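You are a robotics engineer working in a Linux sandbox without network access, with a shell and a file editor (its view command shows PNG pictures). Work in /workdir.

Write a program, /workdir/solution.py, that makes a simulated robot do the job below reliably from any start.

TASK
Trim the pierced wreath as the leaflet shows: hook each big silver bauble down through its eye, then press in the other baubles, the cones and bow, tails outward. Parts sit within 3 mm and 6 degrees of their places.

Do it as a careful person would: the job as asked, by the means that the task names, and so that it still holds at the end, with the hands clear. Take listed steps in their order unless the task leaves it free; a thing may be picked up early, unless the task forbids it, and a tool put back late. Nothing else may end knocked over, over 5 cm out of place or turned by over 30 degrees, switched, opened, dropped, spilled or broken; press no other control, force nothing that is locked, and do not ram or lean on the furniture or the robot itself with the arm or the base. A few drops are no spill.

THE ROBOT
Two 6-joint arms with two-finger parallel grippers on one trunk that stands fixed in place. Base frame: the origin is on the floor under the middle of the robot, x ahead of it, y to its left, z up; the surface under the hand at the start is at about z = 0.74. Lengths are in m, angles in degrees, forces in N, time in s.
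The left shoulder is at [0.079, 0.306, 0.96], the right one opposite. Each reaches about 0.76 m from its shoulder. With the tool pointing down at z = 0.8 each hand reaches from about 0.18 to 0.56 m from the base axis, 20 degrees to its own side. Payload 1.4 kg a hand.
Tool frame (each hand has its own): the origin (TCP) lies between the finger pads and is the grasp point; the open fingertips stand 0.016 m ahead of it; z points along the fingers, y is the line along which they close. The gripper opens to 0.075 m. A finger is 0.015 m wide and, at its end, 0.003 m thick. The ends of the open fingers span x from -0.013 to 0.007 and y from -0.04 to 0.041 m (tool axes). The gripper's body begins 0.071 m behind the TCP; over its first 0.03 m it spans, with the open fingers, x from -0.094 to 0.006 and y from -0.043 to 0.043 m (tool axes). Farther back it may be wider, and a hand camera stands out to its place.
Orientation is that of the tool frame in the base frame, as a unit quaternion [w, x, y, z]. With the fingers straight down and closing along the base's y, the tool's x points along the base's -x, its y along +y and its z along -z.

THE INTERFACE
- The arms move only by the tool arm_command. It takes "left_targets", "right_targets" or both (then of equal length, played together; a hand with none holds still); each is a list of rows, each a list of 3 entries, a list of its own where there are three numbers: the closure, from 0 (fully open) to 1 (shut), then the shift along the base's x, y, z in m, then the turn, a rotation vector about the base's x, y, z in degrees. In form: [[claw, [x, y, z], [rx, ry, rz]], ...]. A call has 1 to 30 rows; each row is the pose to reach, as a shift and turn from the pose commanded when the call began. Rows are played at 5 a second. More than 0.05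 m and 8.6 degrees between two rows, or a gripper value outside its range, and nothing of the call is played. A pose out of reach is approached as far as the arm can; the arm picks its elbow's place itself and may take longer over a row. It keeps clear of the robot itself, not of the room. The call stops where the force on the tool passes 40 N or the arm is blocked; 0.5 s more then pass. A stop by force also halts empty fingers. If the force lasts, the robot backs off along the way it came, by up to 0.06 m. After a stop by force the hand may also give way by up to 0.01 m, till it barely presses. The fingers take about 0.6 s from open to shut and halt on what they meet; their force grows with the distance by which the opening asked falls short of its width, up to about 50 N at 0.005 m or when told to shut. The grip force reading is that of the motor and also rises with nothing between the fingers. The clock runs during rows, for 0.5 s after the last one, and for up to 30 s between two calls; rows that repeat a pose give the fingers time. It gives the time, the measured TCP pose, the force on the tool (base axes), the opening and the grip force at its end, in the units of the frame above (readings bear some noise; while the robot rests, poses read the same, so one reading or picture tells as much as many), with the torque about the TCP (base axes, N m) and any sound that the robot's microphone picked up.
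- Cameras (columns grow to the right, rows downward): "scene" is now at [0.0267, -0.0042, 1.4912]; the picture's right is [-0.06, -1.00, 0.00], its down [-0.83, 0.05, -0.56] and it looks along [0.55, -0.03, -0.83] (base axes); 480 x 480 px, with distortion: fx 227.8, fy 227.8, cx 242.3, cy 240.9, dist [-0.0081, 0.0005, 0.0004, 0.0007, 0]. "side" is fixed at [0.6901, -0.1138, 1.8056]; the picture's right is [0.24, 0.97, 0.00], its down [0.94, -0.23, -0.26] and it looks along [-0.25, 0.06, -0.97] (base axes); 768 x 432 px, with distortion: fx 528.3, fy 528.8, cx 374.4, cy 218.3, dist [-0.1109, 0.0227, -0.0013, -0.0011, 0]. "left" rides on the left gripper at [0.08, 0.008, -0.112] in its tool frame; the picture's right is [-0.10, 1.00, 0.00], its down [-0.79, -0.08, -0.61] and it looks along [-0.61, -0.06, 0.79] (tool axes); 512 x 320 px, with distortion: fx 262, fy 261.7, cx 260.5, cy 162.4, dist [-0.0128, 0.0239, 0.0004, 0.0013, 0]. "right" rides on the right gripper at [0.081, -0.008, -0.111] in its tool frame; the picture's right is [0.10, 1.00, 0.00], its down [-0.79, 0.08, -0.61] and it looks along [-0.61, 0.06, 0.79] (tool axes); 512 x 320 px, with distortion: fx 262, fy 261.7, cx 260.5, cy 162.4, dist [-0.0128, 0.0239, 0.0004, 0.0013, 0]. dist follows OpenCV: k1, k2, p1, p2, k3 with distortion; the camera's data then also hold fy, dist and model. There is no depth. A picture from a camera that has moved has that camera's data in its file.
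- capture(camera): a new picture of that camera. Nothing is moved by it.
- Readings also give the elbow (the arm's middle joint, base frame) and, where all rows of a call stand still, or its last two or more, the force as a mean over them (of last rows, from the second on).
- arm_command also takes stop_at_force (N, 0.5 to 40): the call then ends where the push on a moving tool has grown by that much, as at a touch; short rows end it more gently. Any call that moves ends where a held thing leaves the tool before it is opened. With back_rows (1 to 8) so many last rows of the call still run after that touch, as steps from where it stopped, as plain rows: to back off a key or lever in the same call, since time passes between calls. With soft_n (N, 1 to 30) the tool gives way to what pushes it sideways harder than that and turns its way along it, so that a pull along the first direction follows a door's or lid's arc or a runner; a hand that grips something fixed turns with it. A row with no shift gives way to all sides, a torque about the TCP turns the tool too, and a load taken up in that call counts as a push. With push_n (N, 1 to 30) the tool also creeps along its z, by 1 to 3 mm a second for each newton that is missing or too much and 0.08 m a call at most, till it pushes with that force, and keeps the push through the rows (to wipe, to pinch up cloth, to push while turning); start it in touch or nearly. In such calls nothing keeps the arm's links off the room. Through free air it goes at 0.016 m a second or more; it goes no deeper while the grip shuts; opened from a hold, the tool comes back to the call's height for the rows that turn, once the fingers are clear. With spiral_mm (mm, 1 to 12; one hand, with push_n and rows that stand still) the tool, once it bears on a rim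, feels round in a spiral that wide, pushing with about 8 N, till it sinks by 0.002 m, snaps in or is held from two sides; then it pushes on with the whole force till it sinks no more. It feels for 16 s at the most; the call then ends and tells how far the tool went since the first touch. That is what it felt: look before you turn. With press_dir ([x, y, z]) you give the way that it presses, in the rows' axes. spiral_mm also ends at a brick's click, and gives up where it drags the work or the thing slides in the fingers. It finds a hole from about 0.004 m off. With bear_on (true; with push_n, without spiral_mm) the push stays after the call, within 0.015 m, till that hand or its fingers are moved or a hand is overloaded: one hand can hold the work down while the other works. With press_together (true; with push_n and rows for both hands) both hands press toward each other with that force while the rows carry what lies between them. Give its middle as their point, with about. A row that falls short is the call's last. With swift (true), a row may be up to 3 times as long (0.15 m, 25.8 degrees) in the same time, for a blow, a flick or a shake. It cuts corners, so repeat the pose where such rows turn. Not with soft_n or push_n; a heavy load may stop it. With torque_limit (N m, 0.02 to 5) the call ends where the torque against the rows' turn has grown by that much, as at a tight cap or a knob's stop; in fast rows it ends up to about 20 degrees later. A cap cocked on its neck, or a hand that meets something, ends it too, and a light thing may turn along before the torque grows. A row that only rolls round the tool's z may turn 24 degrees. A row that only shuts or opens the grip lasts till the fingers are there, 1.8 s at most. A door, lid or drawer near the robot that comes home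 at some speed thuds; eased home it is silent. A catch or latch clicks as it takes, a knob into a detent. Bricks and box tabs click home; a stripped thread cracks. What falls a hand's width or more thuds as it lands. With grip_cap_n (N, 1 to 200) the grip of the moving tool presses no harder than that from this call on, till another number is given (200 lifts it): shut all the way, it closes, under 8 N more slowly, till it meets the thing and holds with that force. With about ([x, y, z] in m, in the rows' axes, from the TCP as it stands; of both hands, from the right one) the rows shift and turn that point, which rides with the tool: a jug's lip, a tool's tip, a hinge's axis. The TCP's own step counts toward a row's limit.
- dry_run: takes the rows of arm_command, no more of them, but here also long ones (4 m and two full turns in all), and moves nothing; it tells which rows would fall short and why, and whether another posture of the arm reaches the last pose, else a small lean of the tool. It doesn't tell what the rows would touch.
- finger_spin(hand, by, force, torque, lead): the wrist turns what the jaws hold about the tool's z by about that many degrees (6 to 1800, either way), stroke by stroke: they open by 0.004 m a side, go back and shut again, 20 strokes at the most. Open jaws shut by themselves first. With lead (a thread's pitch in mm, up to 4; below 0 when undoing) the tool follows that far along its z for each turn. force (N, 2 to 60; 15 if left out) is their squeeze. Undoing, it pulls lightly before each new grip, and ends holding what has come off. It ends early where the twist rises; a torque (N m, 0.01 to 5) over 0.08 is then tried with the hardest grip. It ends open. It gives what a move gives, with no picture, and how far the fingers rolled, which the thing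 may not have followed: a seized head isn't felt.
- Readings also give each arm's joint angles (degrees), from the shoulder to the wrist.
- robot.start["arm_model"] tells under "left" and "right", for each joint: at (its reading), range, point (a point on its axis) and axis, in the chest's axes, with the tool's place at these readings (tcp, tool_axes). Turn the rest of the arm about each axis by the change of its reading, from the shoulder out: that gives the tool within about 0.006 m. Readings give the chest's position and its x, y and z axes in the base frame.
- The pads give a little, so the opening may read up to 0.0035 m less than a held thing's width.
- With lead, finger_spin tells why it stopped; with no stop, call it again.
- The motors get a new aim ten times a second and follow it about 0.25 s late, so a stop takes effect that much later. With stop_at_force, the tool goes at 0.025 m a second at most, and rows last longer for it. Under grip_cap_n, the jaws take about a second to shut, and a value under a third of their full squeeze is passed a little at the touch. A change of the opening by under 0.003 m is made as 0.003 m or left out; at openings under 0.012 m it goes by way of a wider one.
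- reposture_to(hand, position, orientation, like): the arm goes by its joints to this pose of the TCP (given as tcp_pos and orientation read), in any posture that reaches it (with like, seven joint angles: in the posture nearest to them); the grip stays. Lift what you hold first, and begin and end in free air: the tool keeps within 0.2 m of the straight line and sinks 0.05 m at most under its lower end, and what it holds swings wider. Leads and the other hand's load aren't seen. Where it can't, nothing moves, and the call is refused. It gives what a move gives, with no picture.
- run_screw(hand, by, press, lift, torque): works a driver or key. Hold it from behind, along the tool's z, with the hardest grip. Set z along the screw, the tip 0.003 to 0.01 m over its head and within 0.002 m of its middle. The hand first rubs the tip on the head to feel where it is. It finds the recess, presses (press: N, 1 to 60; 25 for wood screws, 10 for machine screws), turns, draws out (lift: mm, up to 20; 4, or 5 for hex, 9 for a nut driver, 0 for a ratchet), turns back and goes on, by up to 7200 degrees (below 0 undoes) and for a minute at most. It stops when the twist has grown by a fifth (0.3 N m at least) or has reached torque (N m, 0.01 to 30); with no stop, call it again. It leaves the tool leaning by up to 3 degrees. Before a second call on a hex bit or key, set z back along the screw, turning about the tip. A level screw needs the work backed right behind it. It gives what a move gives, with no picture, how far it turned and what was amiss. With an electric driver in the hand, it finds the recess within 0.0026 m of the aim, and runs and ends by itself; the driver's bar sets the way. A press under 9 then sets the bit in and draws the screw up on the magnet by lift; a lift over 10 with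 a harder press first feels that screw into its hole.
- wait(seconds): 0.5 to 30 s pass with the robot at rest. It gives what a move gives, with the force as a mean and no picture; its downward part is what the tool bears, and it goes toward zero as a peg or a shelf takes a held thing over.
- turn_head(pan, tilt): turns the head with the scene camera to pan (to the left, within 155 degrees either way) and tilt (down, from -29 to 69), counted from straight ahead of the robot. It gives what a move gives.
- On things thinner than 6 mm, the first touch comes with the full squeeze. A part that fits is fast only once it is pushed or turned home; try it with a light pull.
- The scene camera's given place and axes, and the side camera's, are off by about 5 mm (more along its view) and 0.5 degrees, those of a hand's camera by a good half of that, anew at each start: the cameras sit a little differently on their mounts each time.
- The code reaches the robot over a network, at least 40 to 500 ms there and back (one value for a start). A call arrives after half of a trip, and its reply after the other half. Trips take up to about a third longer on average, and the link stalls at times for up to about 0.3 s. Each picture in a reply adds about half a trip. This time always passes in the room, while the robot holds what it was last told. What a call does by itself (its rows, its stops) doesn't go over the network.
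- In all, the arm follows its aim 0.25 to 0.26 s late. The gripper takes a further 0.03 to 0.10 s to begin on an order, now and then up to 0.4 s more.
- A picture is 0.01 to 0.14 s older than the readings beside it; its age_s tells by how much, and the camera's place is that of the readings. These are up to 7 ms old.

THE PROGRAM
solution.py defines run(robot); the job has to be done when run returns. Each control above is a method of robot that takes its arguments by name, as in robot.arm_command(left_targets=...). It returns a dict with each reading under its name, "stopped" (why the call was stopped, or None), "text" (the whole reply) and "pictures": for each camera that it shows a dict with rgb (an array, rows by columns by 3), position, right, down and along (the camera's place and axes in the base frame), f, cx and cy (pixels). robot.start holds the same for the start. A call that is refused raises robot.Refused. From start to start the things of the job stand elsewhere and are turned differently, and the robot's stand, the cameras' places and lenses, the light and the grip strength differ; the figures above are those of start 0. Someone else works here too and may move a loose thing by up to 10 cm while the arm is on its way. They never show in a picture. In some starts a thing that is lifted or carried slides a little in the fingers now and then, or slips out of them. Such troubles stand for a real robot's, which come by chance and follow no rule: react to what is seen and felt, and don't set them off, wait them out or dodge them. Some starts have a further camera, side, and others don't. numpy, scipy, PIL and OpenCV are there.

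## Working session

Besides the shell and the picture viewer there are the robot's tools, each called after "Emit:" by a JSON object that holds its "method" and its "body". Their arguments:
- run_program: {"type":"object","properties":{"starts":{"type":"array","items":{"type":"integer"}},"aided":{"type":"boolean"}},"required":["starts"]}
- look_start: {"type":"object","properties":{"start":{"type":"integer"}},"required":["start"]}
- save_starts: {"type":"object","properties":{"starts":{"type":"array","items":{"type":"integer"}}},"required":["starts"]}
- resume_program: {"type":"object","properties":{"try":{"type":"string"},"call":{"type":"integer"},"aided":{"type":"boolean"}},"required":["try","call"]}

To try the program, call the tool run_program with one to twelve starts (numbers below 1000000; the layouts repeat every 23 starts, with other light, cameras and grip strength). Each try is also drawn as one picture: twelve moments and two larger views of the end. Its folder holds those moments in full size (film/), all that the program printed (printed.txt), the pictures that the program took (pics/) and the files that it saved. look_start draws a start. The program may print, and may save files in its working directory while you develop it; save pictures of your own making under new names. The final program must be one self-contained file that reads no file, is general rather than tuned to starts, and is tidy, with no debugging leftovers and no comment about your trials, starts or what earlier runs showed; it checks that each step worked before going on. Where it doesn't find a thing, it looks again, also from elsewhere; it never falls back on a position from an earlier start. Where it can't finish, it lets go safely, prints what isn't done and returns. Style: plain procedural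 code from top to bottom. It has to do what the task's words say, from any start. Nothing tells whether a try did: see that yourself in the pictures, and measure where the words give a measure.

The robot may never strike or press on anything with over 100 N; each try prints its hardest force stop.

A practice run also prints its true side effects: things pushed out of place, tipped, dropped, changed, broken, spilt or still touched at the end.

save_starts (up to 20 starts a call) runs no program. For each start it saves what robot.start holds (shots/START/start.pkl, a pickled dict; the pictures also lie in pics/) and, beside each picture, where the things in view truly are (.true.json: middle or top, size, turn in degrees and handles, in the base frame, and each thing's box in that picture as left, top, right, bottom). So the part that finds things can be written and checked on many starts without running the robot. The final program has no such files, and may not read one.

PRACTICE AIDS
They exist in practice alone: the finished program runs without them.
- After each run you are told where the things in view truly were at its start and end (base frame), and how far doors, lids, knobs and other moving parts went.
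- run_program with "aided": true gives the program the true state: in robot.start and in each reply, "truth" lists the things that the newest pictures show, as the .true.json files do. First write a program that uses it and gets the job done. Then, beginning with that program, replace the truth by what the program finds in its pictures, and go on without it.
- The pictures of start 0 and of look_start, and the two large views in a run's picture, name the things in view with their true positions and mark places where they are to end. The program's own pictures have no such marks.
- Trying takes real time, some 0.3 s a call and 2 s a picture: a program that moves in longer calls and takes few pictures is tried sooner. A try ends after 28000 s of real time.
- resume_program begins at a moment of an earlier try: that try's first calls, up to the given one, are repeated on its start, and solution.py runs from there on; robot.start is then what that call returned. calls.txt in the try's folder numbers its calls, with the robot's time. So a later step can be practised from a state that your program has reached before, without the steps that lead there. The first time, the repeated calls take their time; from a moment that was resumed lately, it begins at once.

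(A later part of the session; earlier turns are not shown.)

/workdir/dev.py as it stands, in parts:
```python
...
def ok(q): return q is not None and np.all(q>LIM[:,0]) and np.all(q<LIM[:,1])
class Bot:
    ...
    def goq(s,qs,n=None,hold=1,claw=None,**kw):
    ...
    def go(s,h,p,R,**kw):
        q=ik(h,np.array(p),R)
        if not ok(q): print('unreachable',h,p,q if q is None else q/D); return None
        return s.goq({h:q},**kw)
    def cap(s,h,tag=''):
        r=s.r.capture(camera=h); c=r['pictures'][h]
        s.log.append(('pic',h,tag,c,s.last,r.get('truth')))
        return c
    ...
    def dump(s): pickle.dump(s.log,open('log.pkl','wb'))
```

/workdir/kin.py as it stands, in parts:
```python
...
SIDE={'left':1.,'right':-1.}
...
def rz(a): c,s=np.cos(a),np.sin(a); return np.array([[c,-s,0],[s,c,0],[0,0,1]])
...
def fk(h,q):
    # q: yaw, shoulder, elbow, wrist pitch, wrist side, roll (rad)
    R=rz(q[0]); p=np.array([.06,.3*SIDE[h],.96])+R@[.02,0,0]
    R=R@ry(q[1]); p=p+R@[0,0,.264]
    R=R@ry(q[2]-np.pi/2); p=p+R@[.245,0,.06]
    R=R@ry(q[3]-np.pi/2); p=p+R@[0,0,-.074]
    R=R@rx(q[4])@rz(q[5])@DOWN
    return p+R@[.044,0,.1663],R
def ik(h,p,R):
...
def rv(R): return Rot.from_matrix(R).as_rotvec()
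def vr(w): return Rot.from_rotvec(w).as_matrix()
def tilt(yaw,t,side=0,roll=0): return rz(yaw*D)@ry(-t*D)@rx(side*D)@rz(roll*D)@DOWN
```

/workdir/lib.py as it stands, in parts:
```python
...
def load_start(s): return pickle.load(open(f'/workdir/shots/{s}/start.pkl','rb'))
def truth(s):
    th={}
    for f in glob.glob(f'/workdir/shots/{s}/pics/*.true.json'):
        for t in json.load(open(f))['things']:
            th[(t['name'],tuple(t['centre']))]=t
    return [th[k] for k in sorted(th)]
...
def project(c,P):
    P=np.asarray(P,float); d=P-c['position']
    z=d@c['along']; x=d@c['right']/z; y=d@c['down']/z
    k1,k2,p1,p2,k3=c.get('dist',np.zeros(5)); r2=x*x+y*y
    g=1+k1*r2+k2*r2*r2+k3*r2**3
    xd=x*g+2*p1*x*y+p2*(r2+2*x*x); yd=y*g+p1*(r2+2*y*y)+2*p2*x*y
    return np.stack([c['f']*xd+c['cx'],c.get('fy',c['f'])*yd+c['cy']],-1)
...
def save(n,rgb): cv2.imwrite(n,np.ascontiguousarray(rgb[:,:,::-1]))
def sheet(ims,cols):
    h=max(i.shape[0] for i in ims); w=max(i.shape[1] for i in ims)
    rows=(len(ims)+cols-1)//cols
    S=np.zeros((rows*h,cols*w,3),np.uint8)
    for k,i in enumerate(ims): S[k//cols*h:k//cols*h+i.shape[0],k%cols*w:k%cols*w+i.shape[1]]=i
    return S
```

View /workdir/v/a.png

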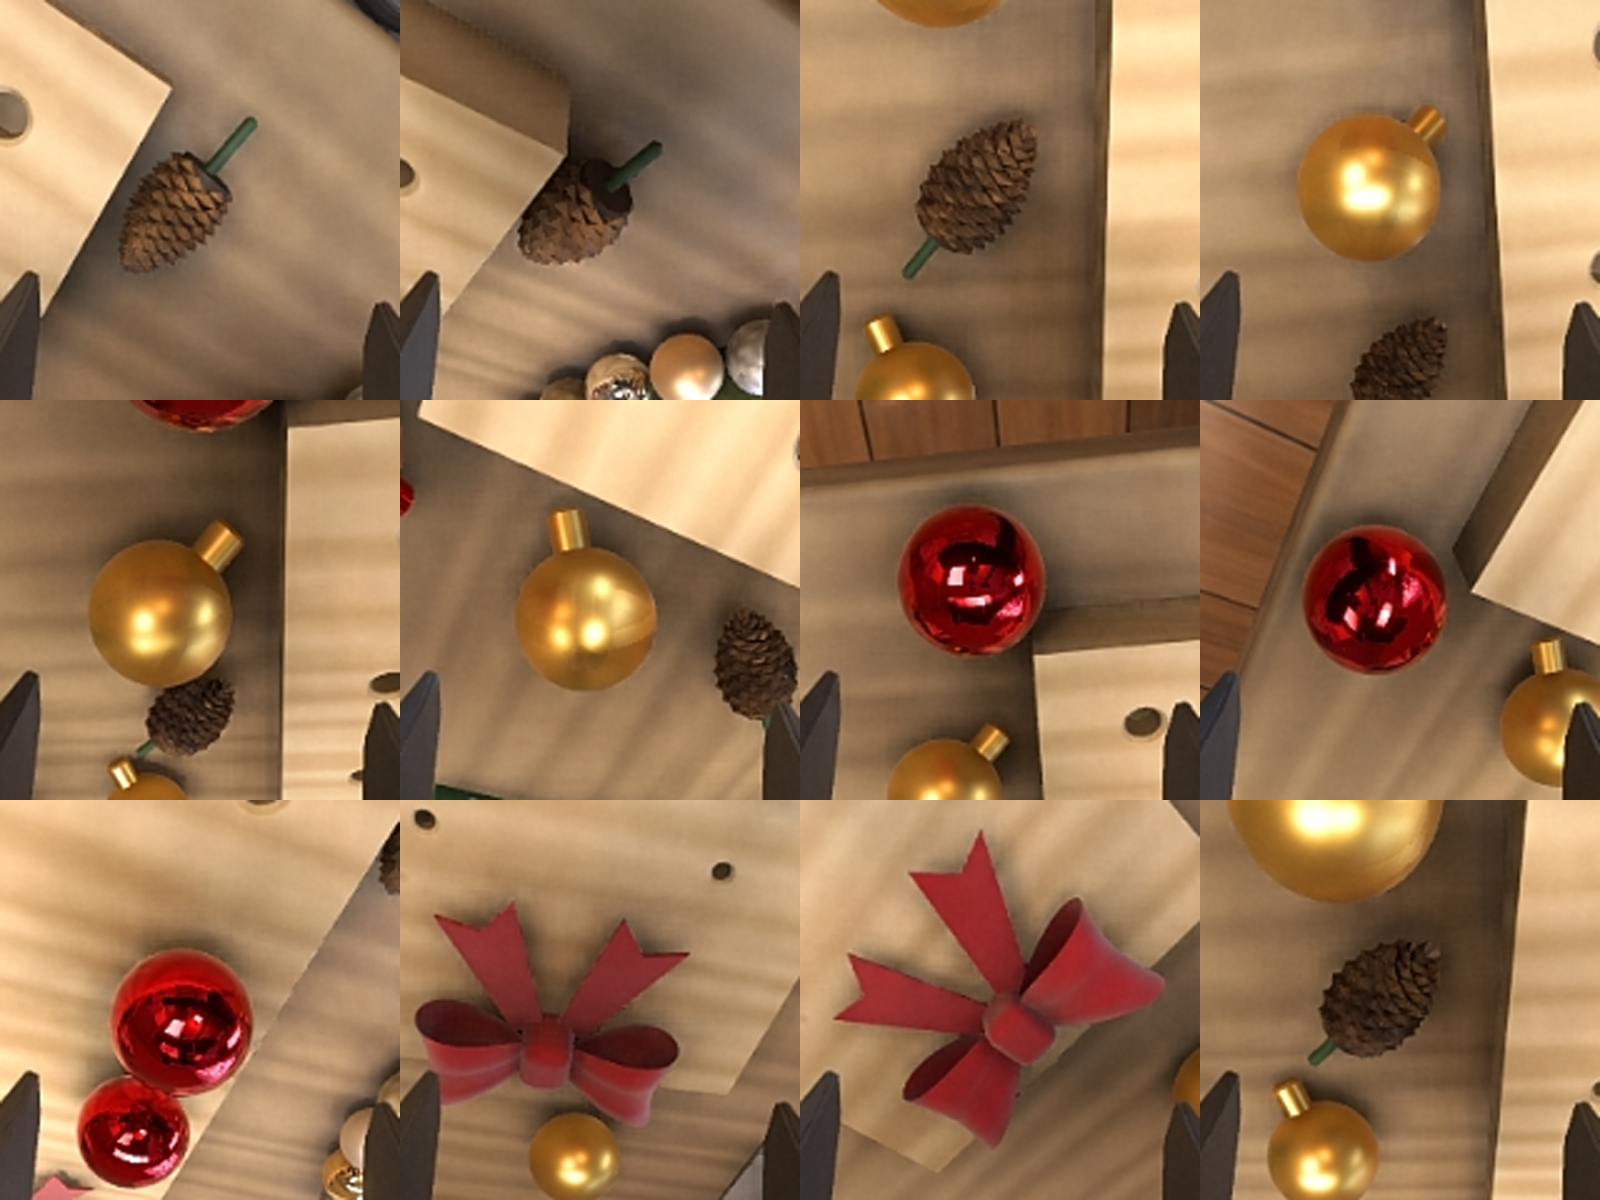

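View /workdir/v/b.png

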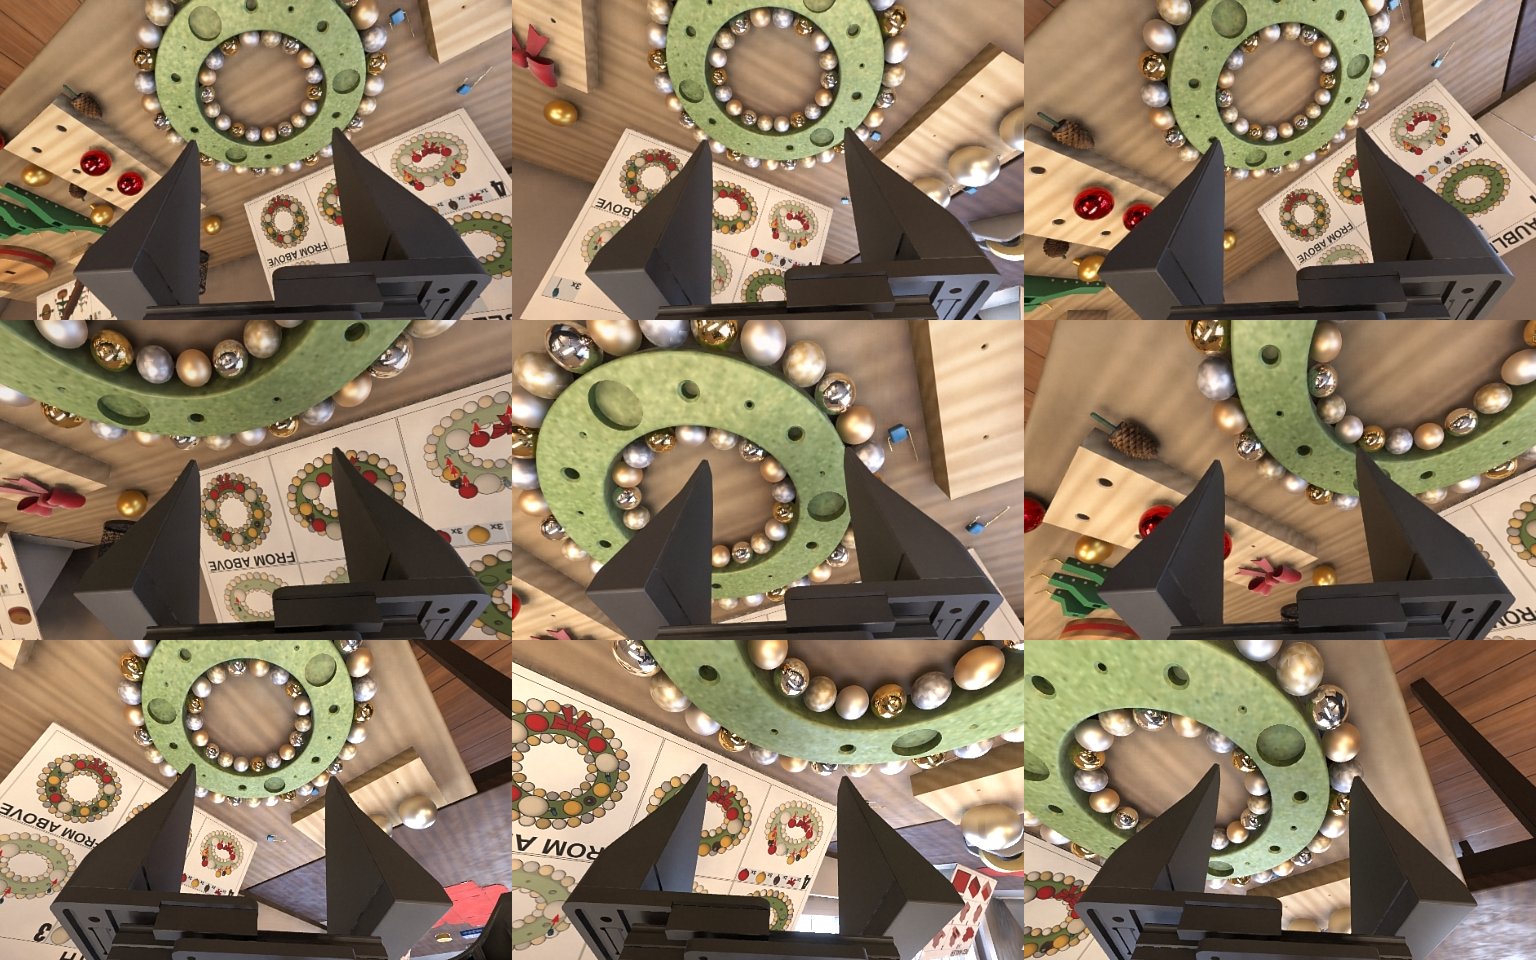

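```bash
cd /workdir; cat > wm1.py <<'E'
from lib import *; from kin import *
# template in wreath frame from side pictures
res=0.0005; N=760
u=(np.arange(N)-N/2+.5)*res
X,Y=np.meshgrid(u,-u)
def view(c,cen,yaw,z):
    R=rz(yaw*D); P=np.stack([X,Y,0*X],-1)@R.T+[cen[0],cen[1],z]
    uv=project(c,P).astype(np.float32)
    return cv2.remap(c['rgb'],uv[...,0],uv[...,1],cv2.INTER_CUBIC).astype(np.float32)
ims=[]
for s in [0,1,3,4,5,6,7,9,10,12,13,14,16,17,18,19,22]:
    w=[t for t in truth(s) if 'pierced' in t['name']][0]
    ims.append(view(load_start(s)['pictures']['side'],w['centre'],w['yaw'],0.77))
def feat(im):
    g=(im[...,1]-0.7*im[...,0]-0.3*im[...,2])/(im.sum(2)+30)*8; l=np.log(im.sum(2)+20)
    return cv2.GaussianBlur((g+0.5*(l-cv2.GaussianBlur(l,(0,0),20))).astype(np.float32),(0,0),1.5)
ref=feat(ims[0]); r=np.hypot(X,Y); mask=((r>0.075)&(r<0.145)).astype(np.uint8)
Ws=[]
for it in range(2):
  out=[];Ws=[]
  for im in ims:
    f=feat(im); sh,_=cv2.phaseCorrelate(cv2.GaussianBlur(ref,(0,0),4),cv2.GaussianBlur(f,(0,0),4),cv2.createHanningWindow((N,N),cv2.CV_32F))
    cc=cv2.matchTemplate(f,ref[60:-60,60:-60],cv2.TM_CCOEFF_NORMED); j,i=np.unravel_index(cc.argmax(),cc.shape)
    W=np.array([[1,0,i-60],[0,1,j-60]],np.float32)
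    c,W=cv2.findTransformECC(ref,f,W,cv2.MOTION_AFFINE,(3,100,1e-6),None,1)
    Ws.append(W); out.append(cv2.warpAffine(im,W,(N,N),flags=cv2.INTER_CUBIC|cv2.WARP_INVERSE_MAP))
  m=np.mean(out,0); ref=feat(m)
Wm=np.mean(Ws,0); print(Wm,np.std(Ws,0))
m=cv2.warpAffine(m,Wm,(N,N),flags=cv2.INTER_CUBIC)
np.save('wreath_mean.npy',m)
save('v/a.png',np.clip(cv2.resize(m,None,fx=1.4,fy=1.4),0,255).astype(np.uint8))
E
python3 wm1.py
```

```text
[[ 9.9755490e-01 -2.1006728e-03  2.9325325e+00]
 [ 1.4105951e-03  1.0033022e+00  1.1339345e+01]] [[9.0360632e-03 3.5085024e-03 9.4513979e+00]
 [2.6102893e-03 4.3435073e-03 8.6757631e+00]]
```

View /workdir/v/a.png

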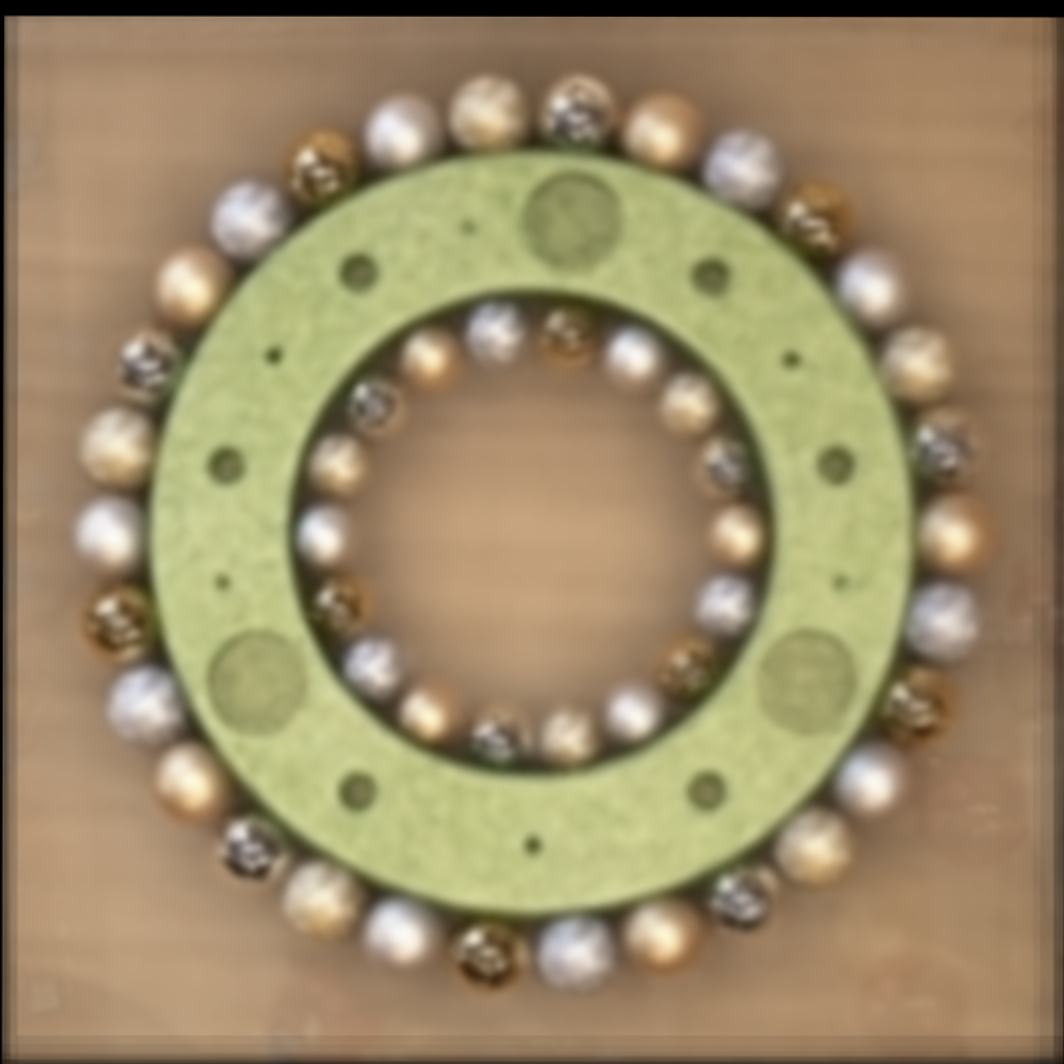

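```bash
cd /workdir; cat > wm2.py <<'E'
from lib import *; from kin import *
from scipy.optimize import least_squares
log=pickle.load(open('runs/006_start22/log.pkl','rb'))
P=[l for l in log if l[0]=='pic']
W=np.array([0.456,0.05,.77]); RW=rz(96*D)
def rect(c,res=0.0005,half=0.15):
    u=np.arange(-half,half,res)+res/2; X,Y=np.meshgrid(u,-u)
    Pw=np.stack([X,Y,0*X],-1)@RW.T+W
    uv=project(c,Pw).astype(np.float32); uv[(Pw-c['position'])@c['along']<0.03]=-9
    return cv2.remap(c['rgb'],uv[...,0],uv[...,1],cv2.INTER_CUBIC)
if __name__=='__main__':
    ims=[]
    for i in (9,15,17,21,24,27):
        o=rect(P[i][3])
        for r in (.087,.136): cv2.circle(o,(300,300),int(r/.0005),(255,0,255),1)
        ims.append(o)
    save('v/a.png',sheet(ims,3))
    save('v/b.png',sheet([cv2.resize(P[17][3]['rgb'][20:150,20:330],None,fx=4,fy=4,interpolation=cv2.INTER_CUBIC),cv2.resize(P[24][3]['rgb'][0:130,150:460],None,fx=4,fy=4,interpolation=cv2.INTER_CUBIC)],1))
E
python3 wm2.py
```

```text
(no output)
```

View /workdir/v/a.png

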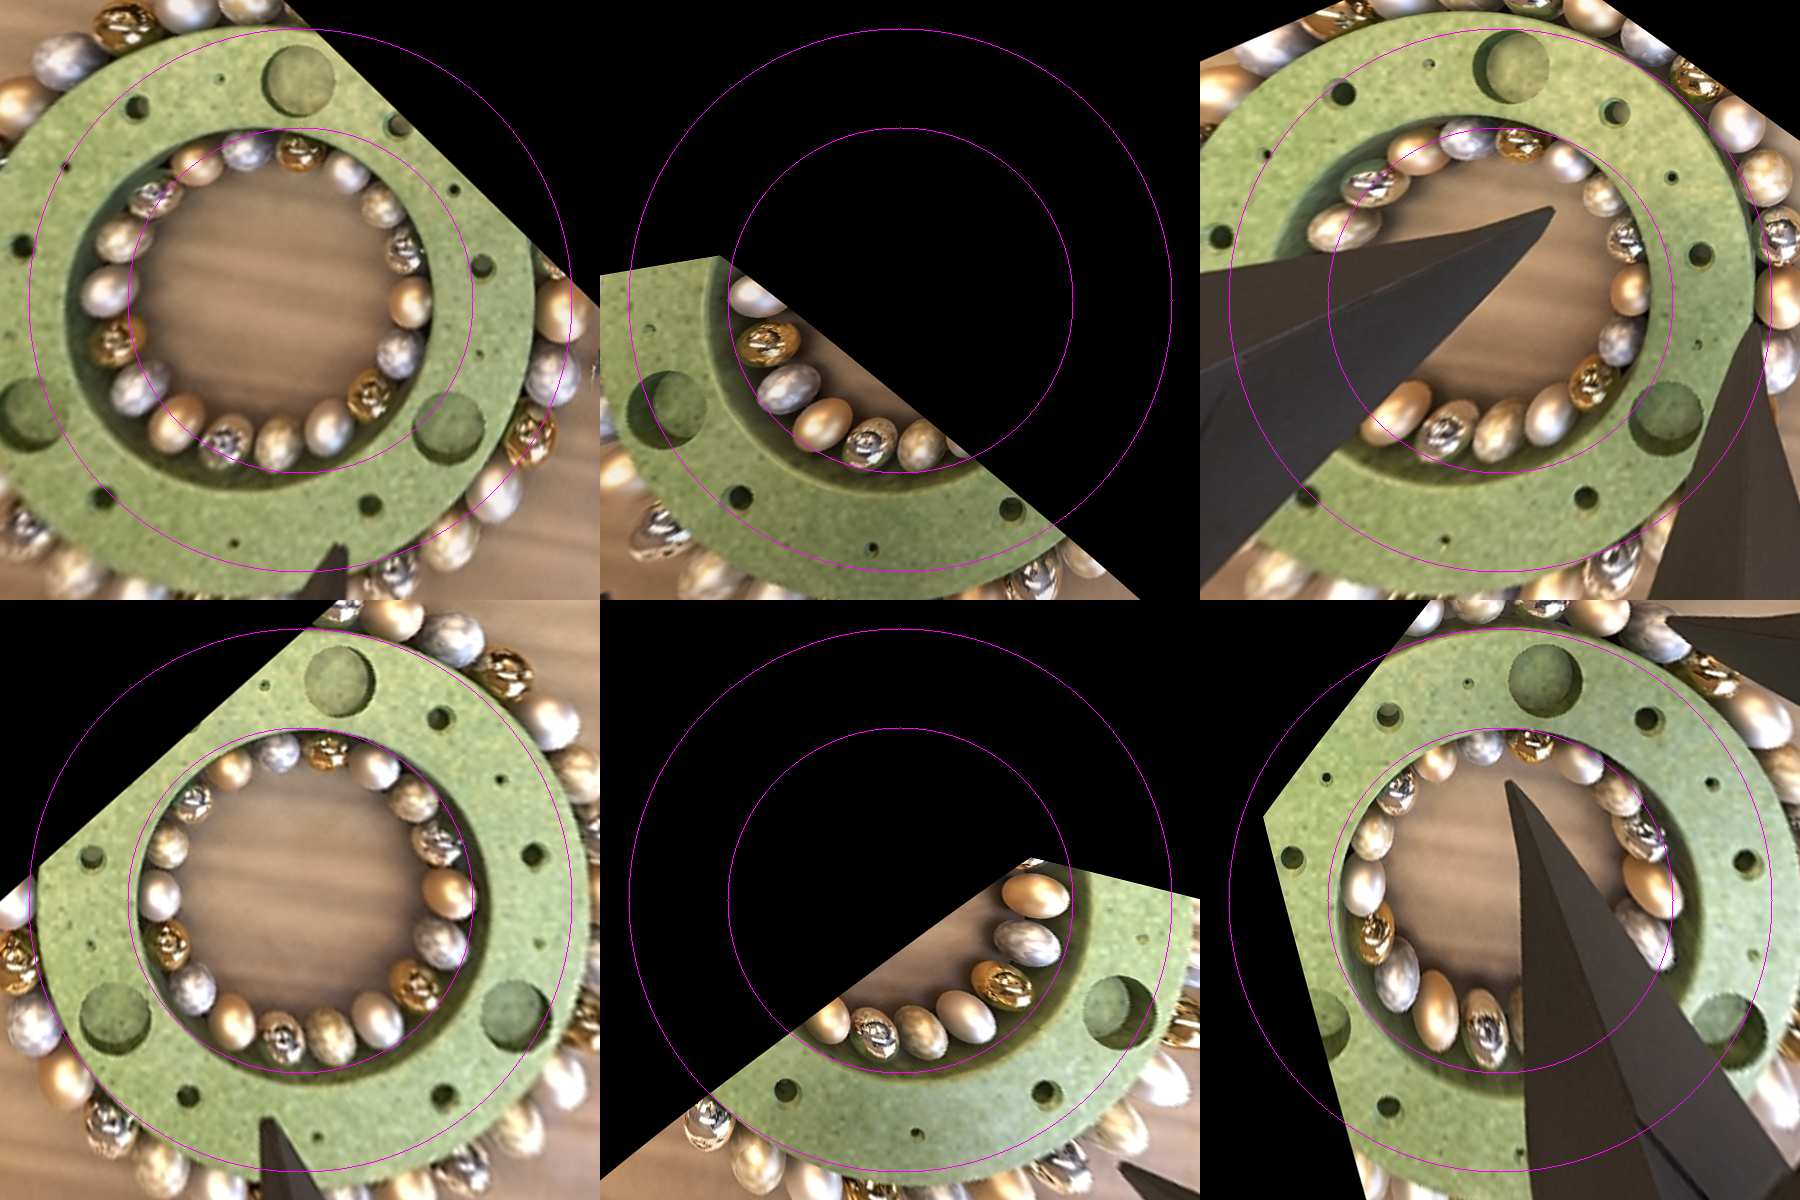

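View /workdir/v/b.png

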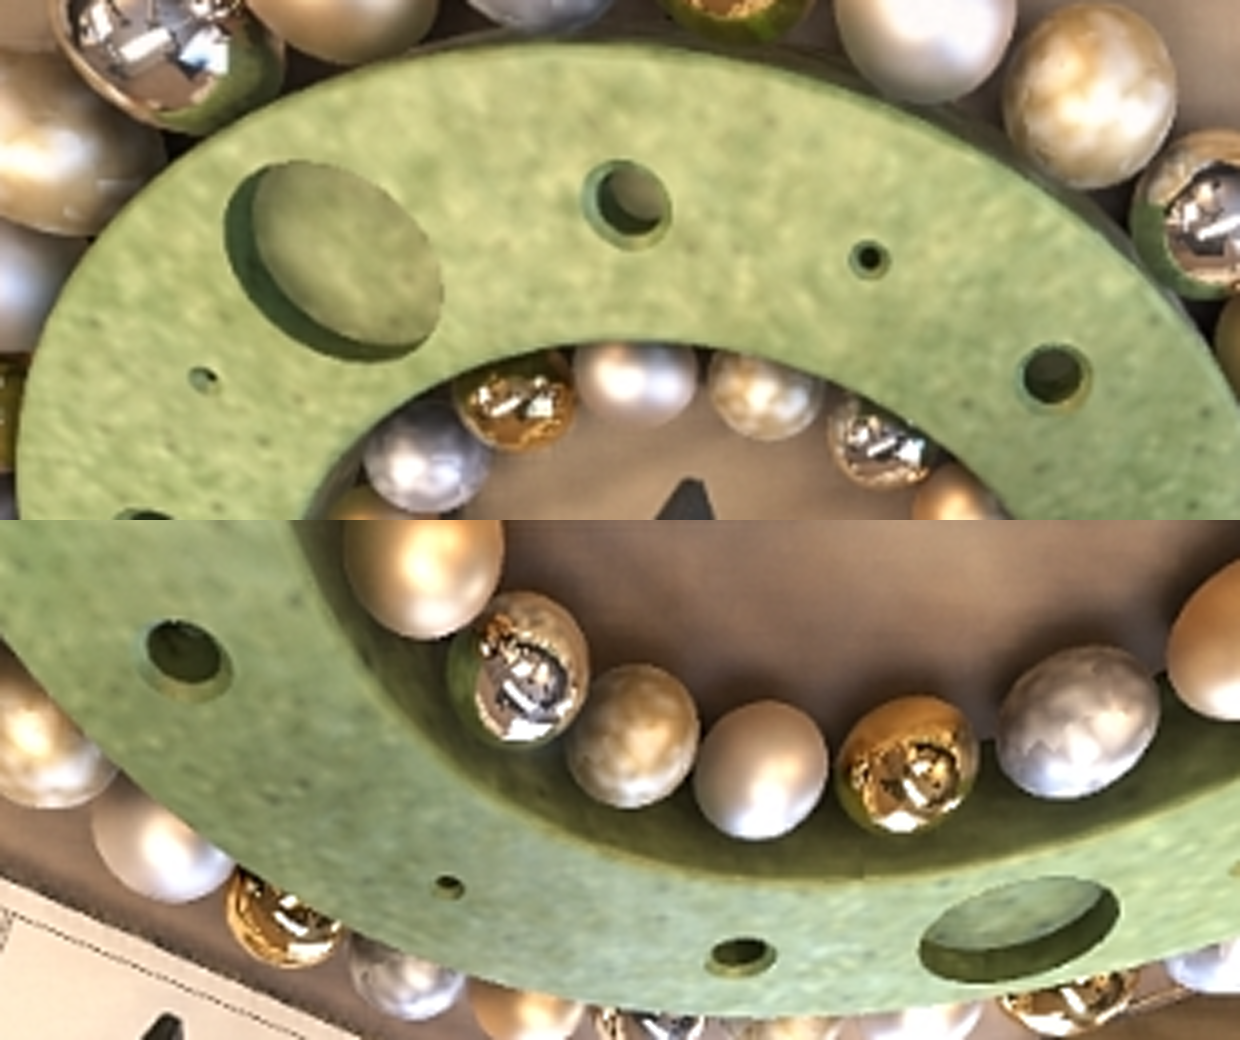

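```bash
cd /workdir; cat > vis0.py <<'E'
import numpy as np, cv2
from kin import *
class Cam:
    def __init__(s,c,R=None,p=None):
        s.K=np.array([[c['f'],0,c['cx']],[0,c.get('fy',c['f']),c['cy']],[0,0,1.]]); s.dist=np.array(c.get('dist',np.zeros(5)),float)
        M=np.stack([c['right'],c['down'],c['along']],1); u,_,v=np.linalg.svd(M)
        s.R=u@v if R is None else R; s.p=np.array(c['position'],float) if p is None else p
        s.rgb=c['rgb']; s.lg=np.log(c['rgb'].astype(np.float32)+12)
    def proj(s,P,R=None,p=None):
        d=(P-(s.p if p is None else p))@(s.R if R is None else R)
        z=np.maximum(d[...,2],1e-3); x=np.clip(d[...,0]/z,-2,2); y=np.clip(d[...,1]/z,-2,2)
        k1,k2,p1,p2,k3=s.dist; r2=x*x+y*y; g=1+r2*(k1+r2*k2)
        return np.stack([s.K[0,0]*(x*g+2*p1*x*y+p2*(r2+2*x*x))+s.K[0,2],s.K[1,1]*(y*g+p1*(r2+2*y*y)+2*p2*x*y)+s.K[1,2]],-1)
    def ray(s,uv):
        uv=np.asarray(uv,float); n=cv2.undistortPoints(uv.reshape(-1,1,2),s.K,s.dist).reshape(uv.shape)
        d=np.concatenate([n,np.ones_like(n[...,:1])],-1)@s.R.T
        return d/np.linalg.norm(d,axis=-1,keepdims=True)
    def inside(s,uv,m=3): return (uv[...,0]>m)&(uv[...,1]>m)&(uv[...,0]<s.rgb.shape[1]-1-m)&(uv[...,1]<s.rgb.shape[0]-1-m)
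def sample(im,uv):
    sh=uv.shape[:-1]; uv=uv.astype(np.float32).reshape(sh[0],-1,2)
    o=cv2.remap(im,uv[...,0],uv[...,1],cv2.INTER_LINEAR,borderMode=cv2.BORDER_REPLICATE)
    return o.reshape(sh+im.shape[2:])
ANG=dict(bow=-90,r1=-56,r2=-124,d1=-28.3,d2=-151.6,d3=82.7,h1=-9,h2=-171,h3=101.7,g1=12.6,g2=167.6,c1=34,c2=145.5,r3=55.2,g3=123.8)
G=dict(Ro=.137,Ri=.086,rho=.003,R=.1113,rd=.0175,rm=.0052,rc=.0023,rh=.0013,ch=.0016,**ANG)
def holepos(k,G=G): return G['R']*np.array([np.cos(G[k]*D),np.sin(G[k]*D),0])
def contour(eye,G,ids=None):
    """points, outward-from-top-face normals' helper points, weights; eye in the wreath frame"""
    P=[];T=[];W=[];K=[]
    for R,sg,n in((G['Ro'],1,180),(G['Ri'],-1,120)):
        a=np.arange(n)*2*np.pi/n; e=np.stack([np.cos(a),np.sin(a),0*a],1)
        c=e*(R-sg*G['rho'])-[0,0,G['rho']]; v=eye-c
        el=np.arctan2(-sg*(v*e).sum(1),v[:,2])   # >0: wall hidden
        t=np.where(el>0,np.pi/2-el,0.9)
        p=c+G['rho']*(e*(sg*np.sin(t))[:,None]+np.cos(t)[:,None]*[0,0,1])
        P.append(p);T.append(np.cross([0,0,1],e)*sg);W.append(np.where(el>0.15,1,.3));K.append(np.zeros(n))
    for k in ANG:
        r={'d':G['rd'],'r':G['rm'],'g':G['rm'],'c':G['rc'],'b':G['rc'],'h':G['rh']}[k[0]]
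        n={'d':32,'r':16,'g':16}.get(k[0],8); ch=0 if k[0]=='d' else G['ch']
        a=np.arange(n)*2*np.pi/n; e=np.stack([np.cos(a),np.sin(a),0*a],1); c=holepos(k,G)
        p=c+e*r-[0,0,ch]
        v=eye-p; hid=(v*e).sum(1)>v[:,2]
        p=np.where(hid[:,None],c+e*(r+ch),p)
        P.append(p);T.append(-np.cross([0,0,1],e));W.append(np.full(n,1. if n>8 else .7));K.append(np.full(n,{32:1,16:2,8:3}[n]))
    return np.vstack(P),np.vstack(T),np.concatenate(W),np.concatenate(K)
def green(lg): return lg[...,1]-0.75*lg[...,0]-0.25*lg[...,2]
def measure(cam,R,p,rng,G=G,small=True):
    P,T,W,K=contour(p,G)
    uv=cam.proj(P,R,p); t=cam.proj(P+T*1e-4,R,p)-uv; t/=np.linalg.norm(t,axis=1,keepdims=True)+1e-12
    n=np.stack([-t[:,1],t[:,0]],1)   # away from the top face
    s=np.arange(-rng-2,rng+2.01,.5)
    pr=sum(sample(cam.lg,uv[:,None]+n[:,None]*s[None,:,None]+t[:,None]*o) for o in(-.7,0,.7))/3
    pr=np.exp(pr)
    a=(pr[:,:-8]+pr[:,1:-7]+pr[:,2:-6]+pr[:,3:-5])/4; b=(pr[:,8:]+pr[:,7:-1]+pr[:,6:-2]+pr[:,5:-3])/4
    s=s[4:-4]
    ga=green(np.log(a)); ref=a.mean((1,2),keepdims=True)
    st=np.where((K==0)[:,None],np.linalg.norm((a-b)/ref,axis=2)/1.7,(a-b).mean(2)/ref[...,0])
    sc=np.minimum(st,.3+st*.1)*(ga>0.06)*np.exp(-.5*(s/rng)**2)
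    sc[:,1:-1]*=(st[:,1:-1]>=st[:,2:])&(st[:,1:-1]>=st[:,:-2]); sc[:,[0,-1]]=0
    j=np.clip(sc.argmax(1),1,len(s)-2); i=np.arange(len(j))
    y0,y1,y2=st[i,j-1],st[i,j],st[i,j+1]
    off=s[j]+.25*(y0-y2)/np.minimum(y0-2*y1+y2,-1e-6)
    good=cam.inside(uv,4)&(sc[i,j]>.05)&((P-p)@R[:,2]>.04)&((K<3)|small)
    idx=np.nonzero(good)[0]
    return idx,(uv+n*off[:,None])[idx],n[idx],(W*np.minimum(y1/.2,1))[idx],P[idx],K[idx]
def refine(cam,R,p,ranges=(12,8,5,3,2,2),prior=(0.02,3*D),G=G):
    R0,p0=R,p
    for rng in ranges:
        idx,uv,n,w,P,K=measure(cam,R,p,rng,G,rng<4)
        for it in range(4):
            r=((cam.proj(P,R,p)-uv)*n).sum(1)
            J=np.stack([((cam.proj(P,vr(e[:3])@R,p+e[3:])-uv)*n).sum(1)-r for e in np.eye(6)*1e-5],1)/1e-5
            ww=w/(1+(r/(rng/4))**2)/0.7**2
            L=np.diag([prior[1]**-2]*3+[prior[0]**-2]*3); H=J.T@(J*ww[:,None])+L
            dx=-np.linalg.solve(H,J.T@(ww*r)+L@np.r_[rv(R@R0.T),p-p0])
            R=vr(dx[:3])@R;p=p+dx[3:]
    return R,p,H,(idx,uv,n,w,K,r)
def coarse(cam,R,p,yaws=np.arange(-8,8.1,1)):
    res=.002; u=np.arange(-.21,.21,res); X,Y=np.meshgrid(u,u); P=np.stack([X,Y,0*X],-1)
    uv=cam.proj(P,R,p); lg=sample(cam.lg,uv); ins=cam.inside(uv)&((P-p)@R[:,2]>.04)
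    lum=lg.mean(2); gm=(green(lg)>.08)&ins
    gm&=lum>np.median(lum[gm])-.35
    f=np.where(gm,1,-.5*ins).astype(np.float32)
    r=np.hypot(X,Y)[30:-30,30:-30]; t=((r>.087)&(r<.136)).astype(np.float32); t=t-.5*(1-t)*((r>.07)&(r<.15))
    cc=cv2.matchTemplate(f,t.astype(np.float32),cv2.TM_CCORR); j,i=np.unravel_index(cc.argmax(),cc.shape)
    return R,p-[(i-30)*res,(j-30)*res,0]
def spin(cam,R,p,yaws):
    a=np.arange(0,360,.5)*D; rr=np.arange(.095,.128,.001)
    P=np.stack([np.outer(np.cos(a),rr),np.outer(np.sin(a),rr),np.zeros((len(a),len(rr)))],-1)
    uv=cam.proj(P,R,p); lg=sample(cam.lg,uv); lum=lg.mean(2)
    okk=(cam.inside(uv)&(green(lg)>.03)).mean(1)>.6
    f=np.clip(np.percentile(lum,75,axis=1)-lum[:,12:21].mean(1),0,.5)*okk
    t=np.zeros(len(a))
    for k in ANG:
        d=np.abs((a/D-ANG[k]+180)%360-180)
        t+={'r':1,'g':1,'c':.4,'b':.4,'h':.1,'d':0}[k[0]]*(np.exp(-.5*(d/1.6)**2)-.4*np.exp(-.5*(d/4)**2))
    sc=[f@np.roll(t,int(round(y*2))) for y in yaws]; y=yaws[int(np.argmax(sc))]
    return rz(-y*D)@R,rz(-y*D)@p
def locate(cam,Rw,pw):
    R,p=Rw.T@cam.R,Rw.T@(cam.p-pw)
    R,p=coarse(cam,R,p)
    R,p,H,m=refine(cam,R,p,(14,9,6))
    R,p=spin(cam,R,p,np.arange(-10,10.1,.5))
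    return refine(cam,R,p,(6,4,3,2,2))
E
cat > wm3.py <<'E'
from lib import *; from vis0 import *
from scipy.optimize import least_squares
np.set_printoptions(precision=2,suppress=True,linewidth=200)
log=pickle.load(open('runs/006_start22/log.pkl','rb'))
Ps=[l for l in log if l[0]=='pic' and l[2] in('wreath','near')]
W=np.array([0.456,0.05,.773]); RW=rz(96*D)
ims=[];S=[]
for l in Ps:
    cam=Cam(l[3]); R,p,H,m=locate(cam,RW,W); S.append([cam,R,p,m])
    print(l[1],len(m[0]),'med %.2f'%np.median(np.abs(m[-1])),(RW@p+W-cam.p)*1000,rv(RW@R@cam.R.T)/D,np.sqrt(np.diag(np.linalg.inv(H)))*np.r_[[1/D]*3,[1000]*3])
    im=cv2.resize(cam.rgb[:220],None,fx=1.2,fy=1.2)
    for q,r in zip(m[1],m[-1]): cv2.circle(im,tuple(int((x+.5)*1.2) for x in q),1,(0,0,255) if abs(r)<.7 else(255,0,0),-1)
    ims.append(im)
save('v/a.png',sheet(ims[::2][:9],3))
E
python3 wm3.py
```

```text
left 475 med 0.36 [ 0.96 -6.74  2.16] [2.8  1.77 3.76] [0.13 0.12 0.07 0.76 0.79 0.61]
left 499 med 0.29 [ 0.14 -5.28 -0.24] [1.97 2.14 3.83] [0.09 0.08 0.07 0.51 0.46 0.55]
left 414 med 0.40 [12.11 -6.29 -2.37] [2.42 1.92 3.81] [0.17 0.17 0.1  1.3  0.93 0.66]
left 469 med 0.35 [-8.12 -1.54  1.51] [3.22 1.06 3.65] [0.14 0.13 0.07 0.72 0.92 0.55]
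left 441 med 0.32 [ 4.32 -3.43 -3.01] [ 2.29 -0.42  3.4 ] [0.12 0.11 0.07 0.74 0.52 0.68]
left 474 med 0.35 [ -2.02 -10.46   5.43] [3.11 3.11 3.11] [0.12 0.11 0.07 0.55 0.78 0.6 ]
left 176 med 0.27 [-1.19 -5.42 -0.38] [1.33 2.47 3.76] [0.16 0.2  0.21 0.86 0.75 0.59]
left 243 med 0.27 [-0.49 -9.96  2.79] [2.34 2.12 3.5 ] [0.17 0.14 0.09 0.53 0.51 0.73]
left 417 med 0.39 [ 1.83 -6.85  1.18] [2.92 1.43 3.54] [0.06 0.07 0.05 0.26 0.29 0.27]
left 427 med 0.41 [ 0.47 -3.66  0.87] [3.35 0.65 3.46] [0.08 0.06 0.05 0.3  0.26 0.32]
left 195 med 0.31 [ 1.   -0.43  2.25] [3.11 1.66 3.53] [0.2  0.21 0.11 0.77 0.61 0.94]
left 193 med 0.29 [-2.   -3.87 -1.77] [2.17 2.58 3.24] [0.16 0.13 0.18 0.58 0.57 0.48]
right 458 med 0.42 [ 7.12 -2.4   2.81] [-0.42  1.51 -0.24] [0.15 0.13 0.08 0.86 0.93 0.64]
right 489 med 0.33 [ 4.29 -2.38  1.34] [-0.51  1.25 -0.06] [0.09 0.09 0.07 0.53 0.45 0.54]
right 434 med 0.45 [2.78 2.83 1.88] [-0.9   0.94 -0.26] [0.16 0.15 0.09 0.82 1.21 0.67]
right 175 med 0.29 [ 3.28 -4.19  0.48] [-0.35  1.05  0.23] [0.17 0.21 0.22 0.84 0.85 0.75]
right 166 med 0.25 [ 6.19 -8.21 -1.37] [-0.76  1.31  0.38] [0.14 0.1  0.25 0.7  0.7  0.4 ]
right 202 med 0.31 [ 7.34 -7.19  1.09] [-0.78  1.34 -0.12] [0.19 0.15 0.13 0.59 0.57 0.85]
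right 360 med 0.37 [ 4.96 -2.62 -0.01] [-0.84  1.1  -0.22] [0.06 0.06 0.05 0.28 0.17 0.3 ]
right 382 med 0.47 [ 5.74 -1.7   2.75] [-0.43  1.1  -0.17] [0.07 0.09 0.07 0.37 0.35 0.37]
right 255 med 0.29 [ 2.51 -1.89  2.11] [-0.4   1.39 -0.29] [0.11 0.08 0.07 0.22 0.34 0.55]
```

View /workdir/v/a.png

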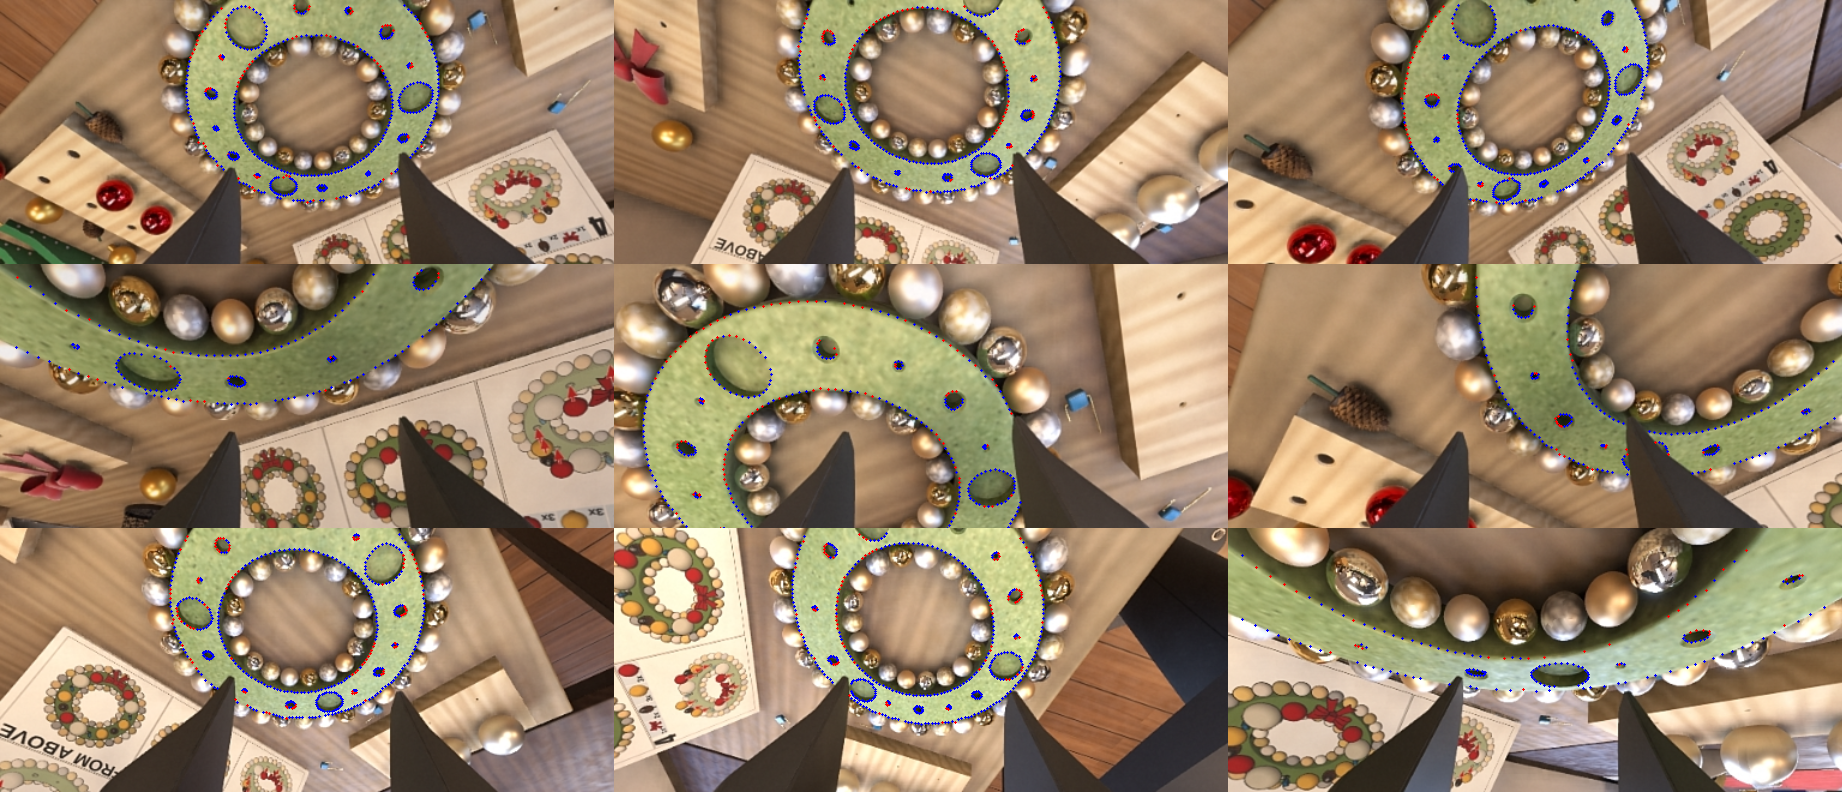

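```bash
cd /workdir; cat > solution.py <<'E'
import sys; sys.path.insert(0,'/workdir')
from dev import *
def run(robot):
    b=Bot(robot); rng=np.random.default_rng(1)
    W=np.array([t for t in robot.start['truth'] if 'pierced' in t['name']][0]['centre']); W[2]=.772
    home={h:ik(h,np.array([.3,.42*SIDE[h],.96]),tilt(0,0)) for h in SIDE}
    b.goq(home)
    for h in SIDE:
        qs=[]
        while len(qs)<26:
            P=W+np.r_[rng.uniform(-.07,.07,2),0]
            q=b.view(h,P,rng.uniform(.2,.33),rng.uniform(-25,45),rng.uniform(-100,100),rng.uniform(-30,30),ang=rng.uniform(22,32),zmin=.835)
            if q is None: continue
            p,R=fk(h,q)
            if max(p[0],(p+R@[-.094,0,-.071])[0],(p+R@[.1,0,-.1])[0])>W[0]+.15 or p[1]*SIDE[h]<-.12: continue
            qs.append(q)
        qs.sort(key=lambda q:q[5])
        for i,q in enumerate(qs):
            qm=(q+b.qc[h])/2; p,R=fk(h,qm); qm=ik(h,p+[-.01,0,.03],R)
            if ok(qm): b.goq({h:qm},hold=0)
            b.goq({h:q},hold=2); b.cap(h,'wreath')
            if i%6==3:
                for s in(1,-1):
                    b.goq({h:q+s*D*np.array([1.5,-2,2,-2,2,2])},hold=0); b.goq({h:q},hold=2); b.cap(h,'wreath')
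        p,R=b.cmd[h]; b.go(h,p+[-0.03,0,.05],R)
        b.goq({h:home[h]})
    b.dump()
E
```

```text
(no output)
```

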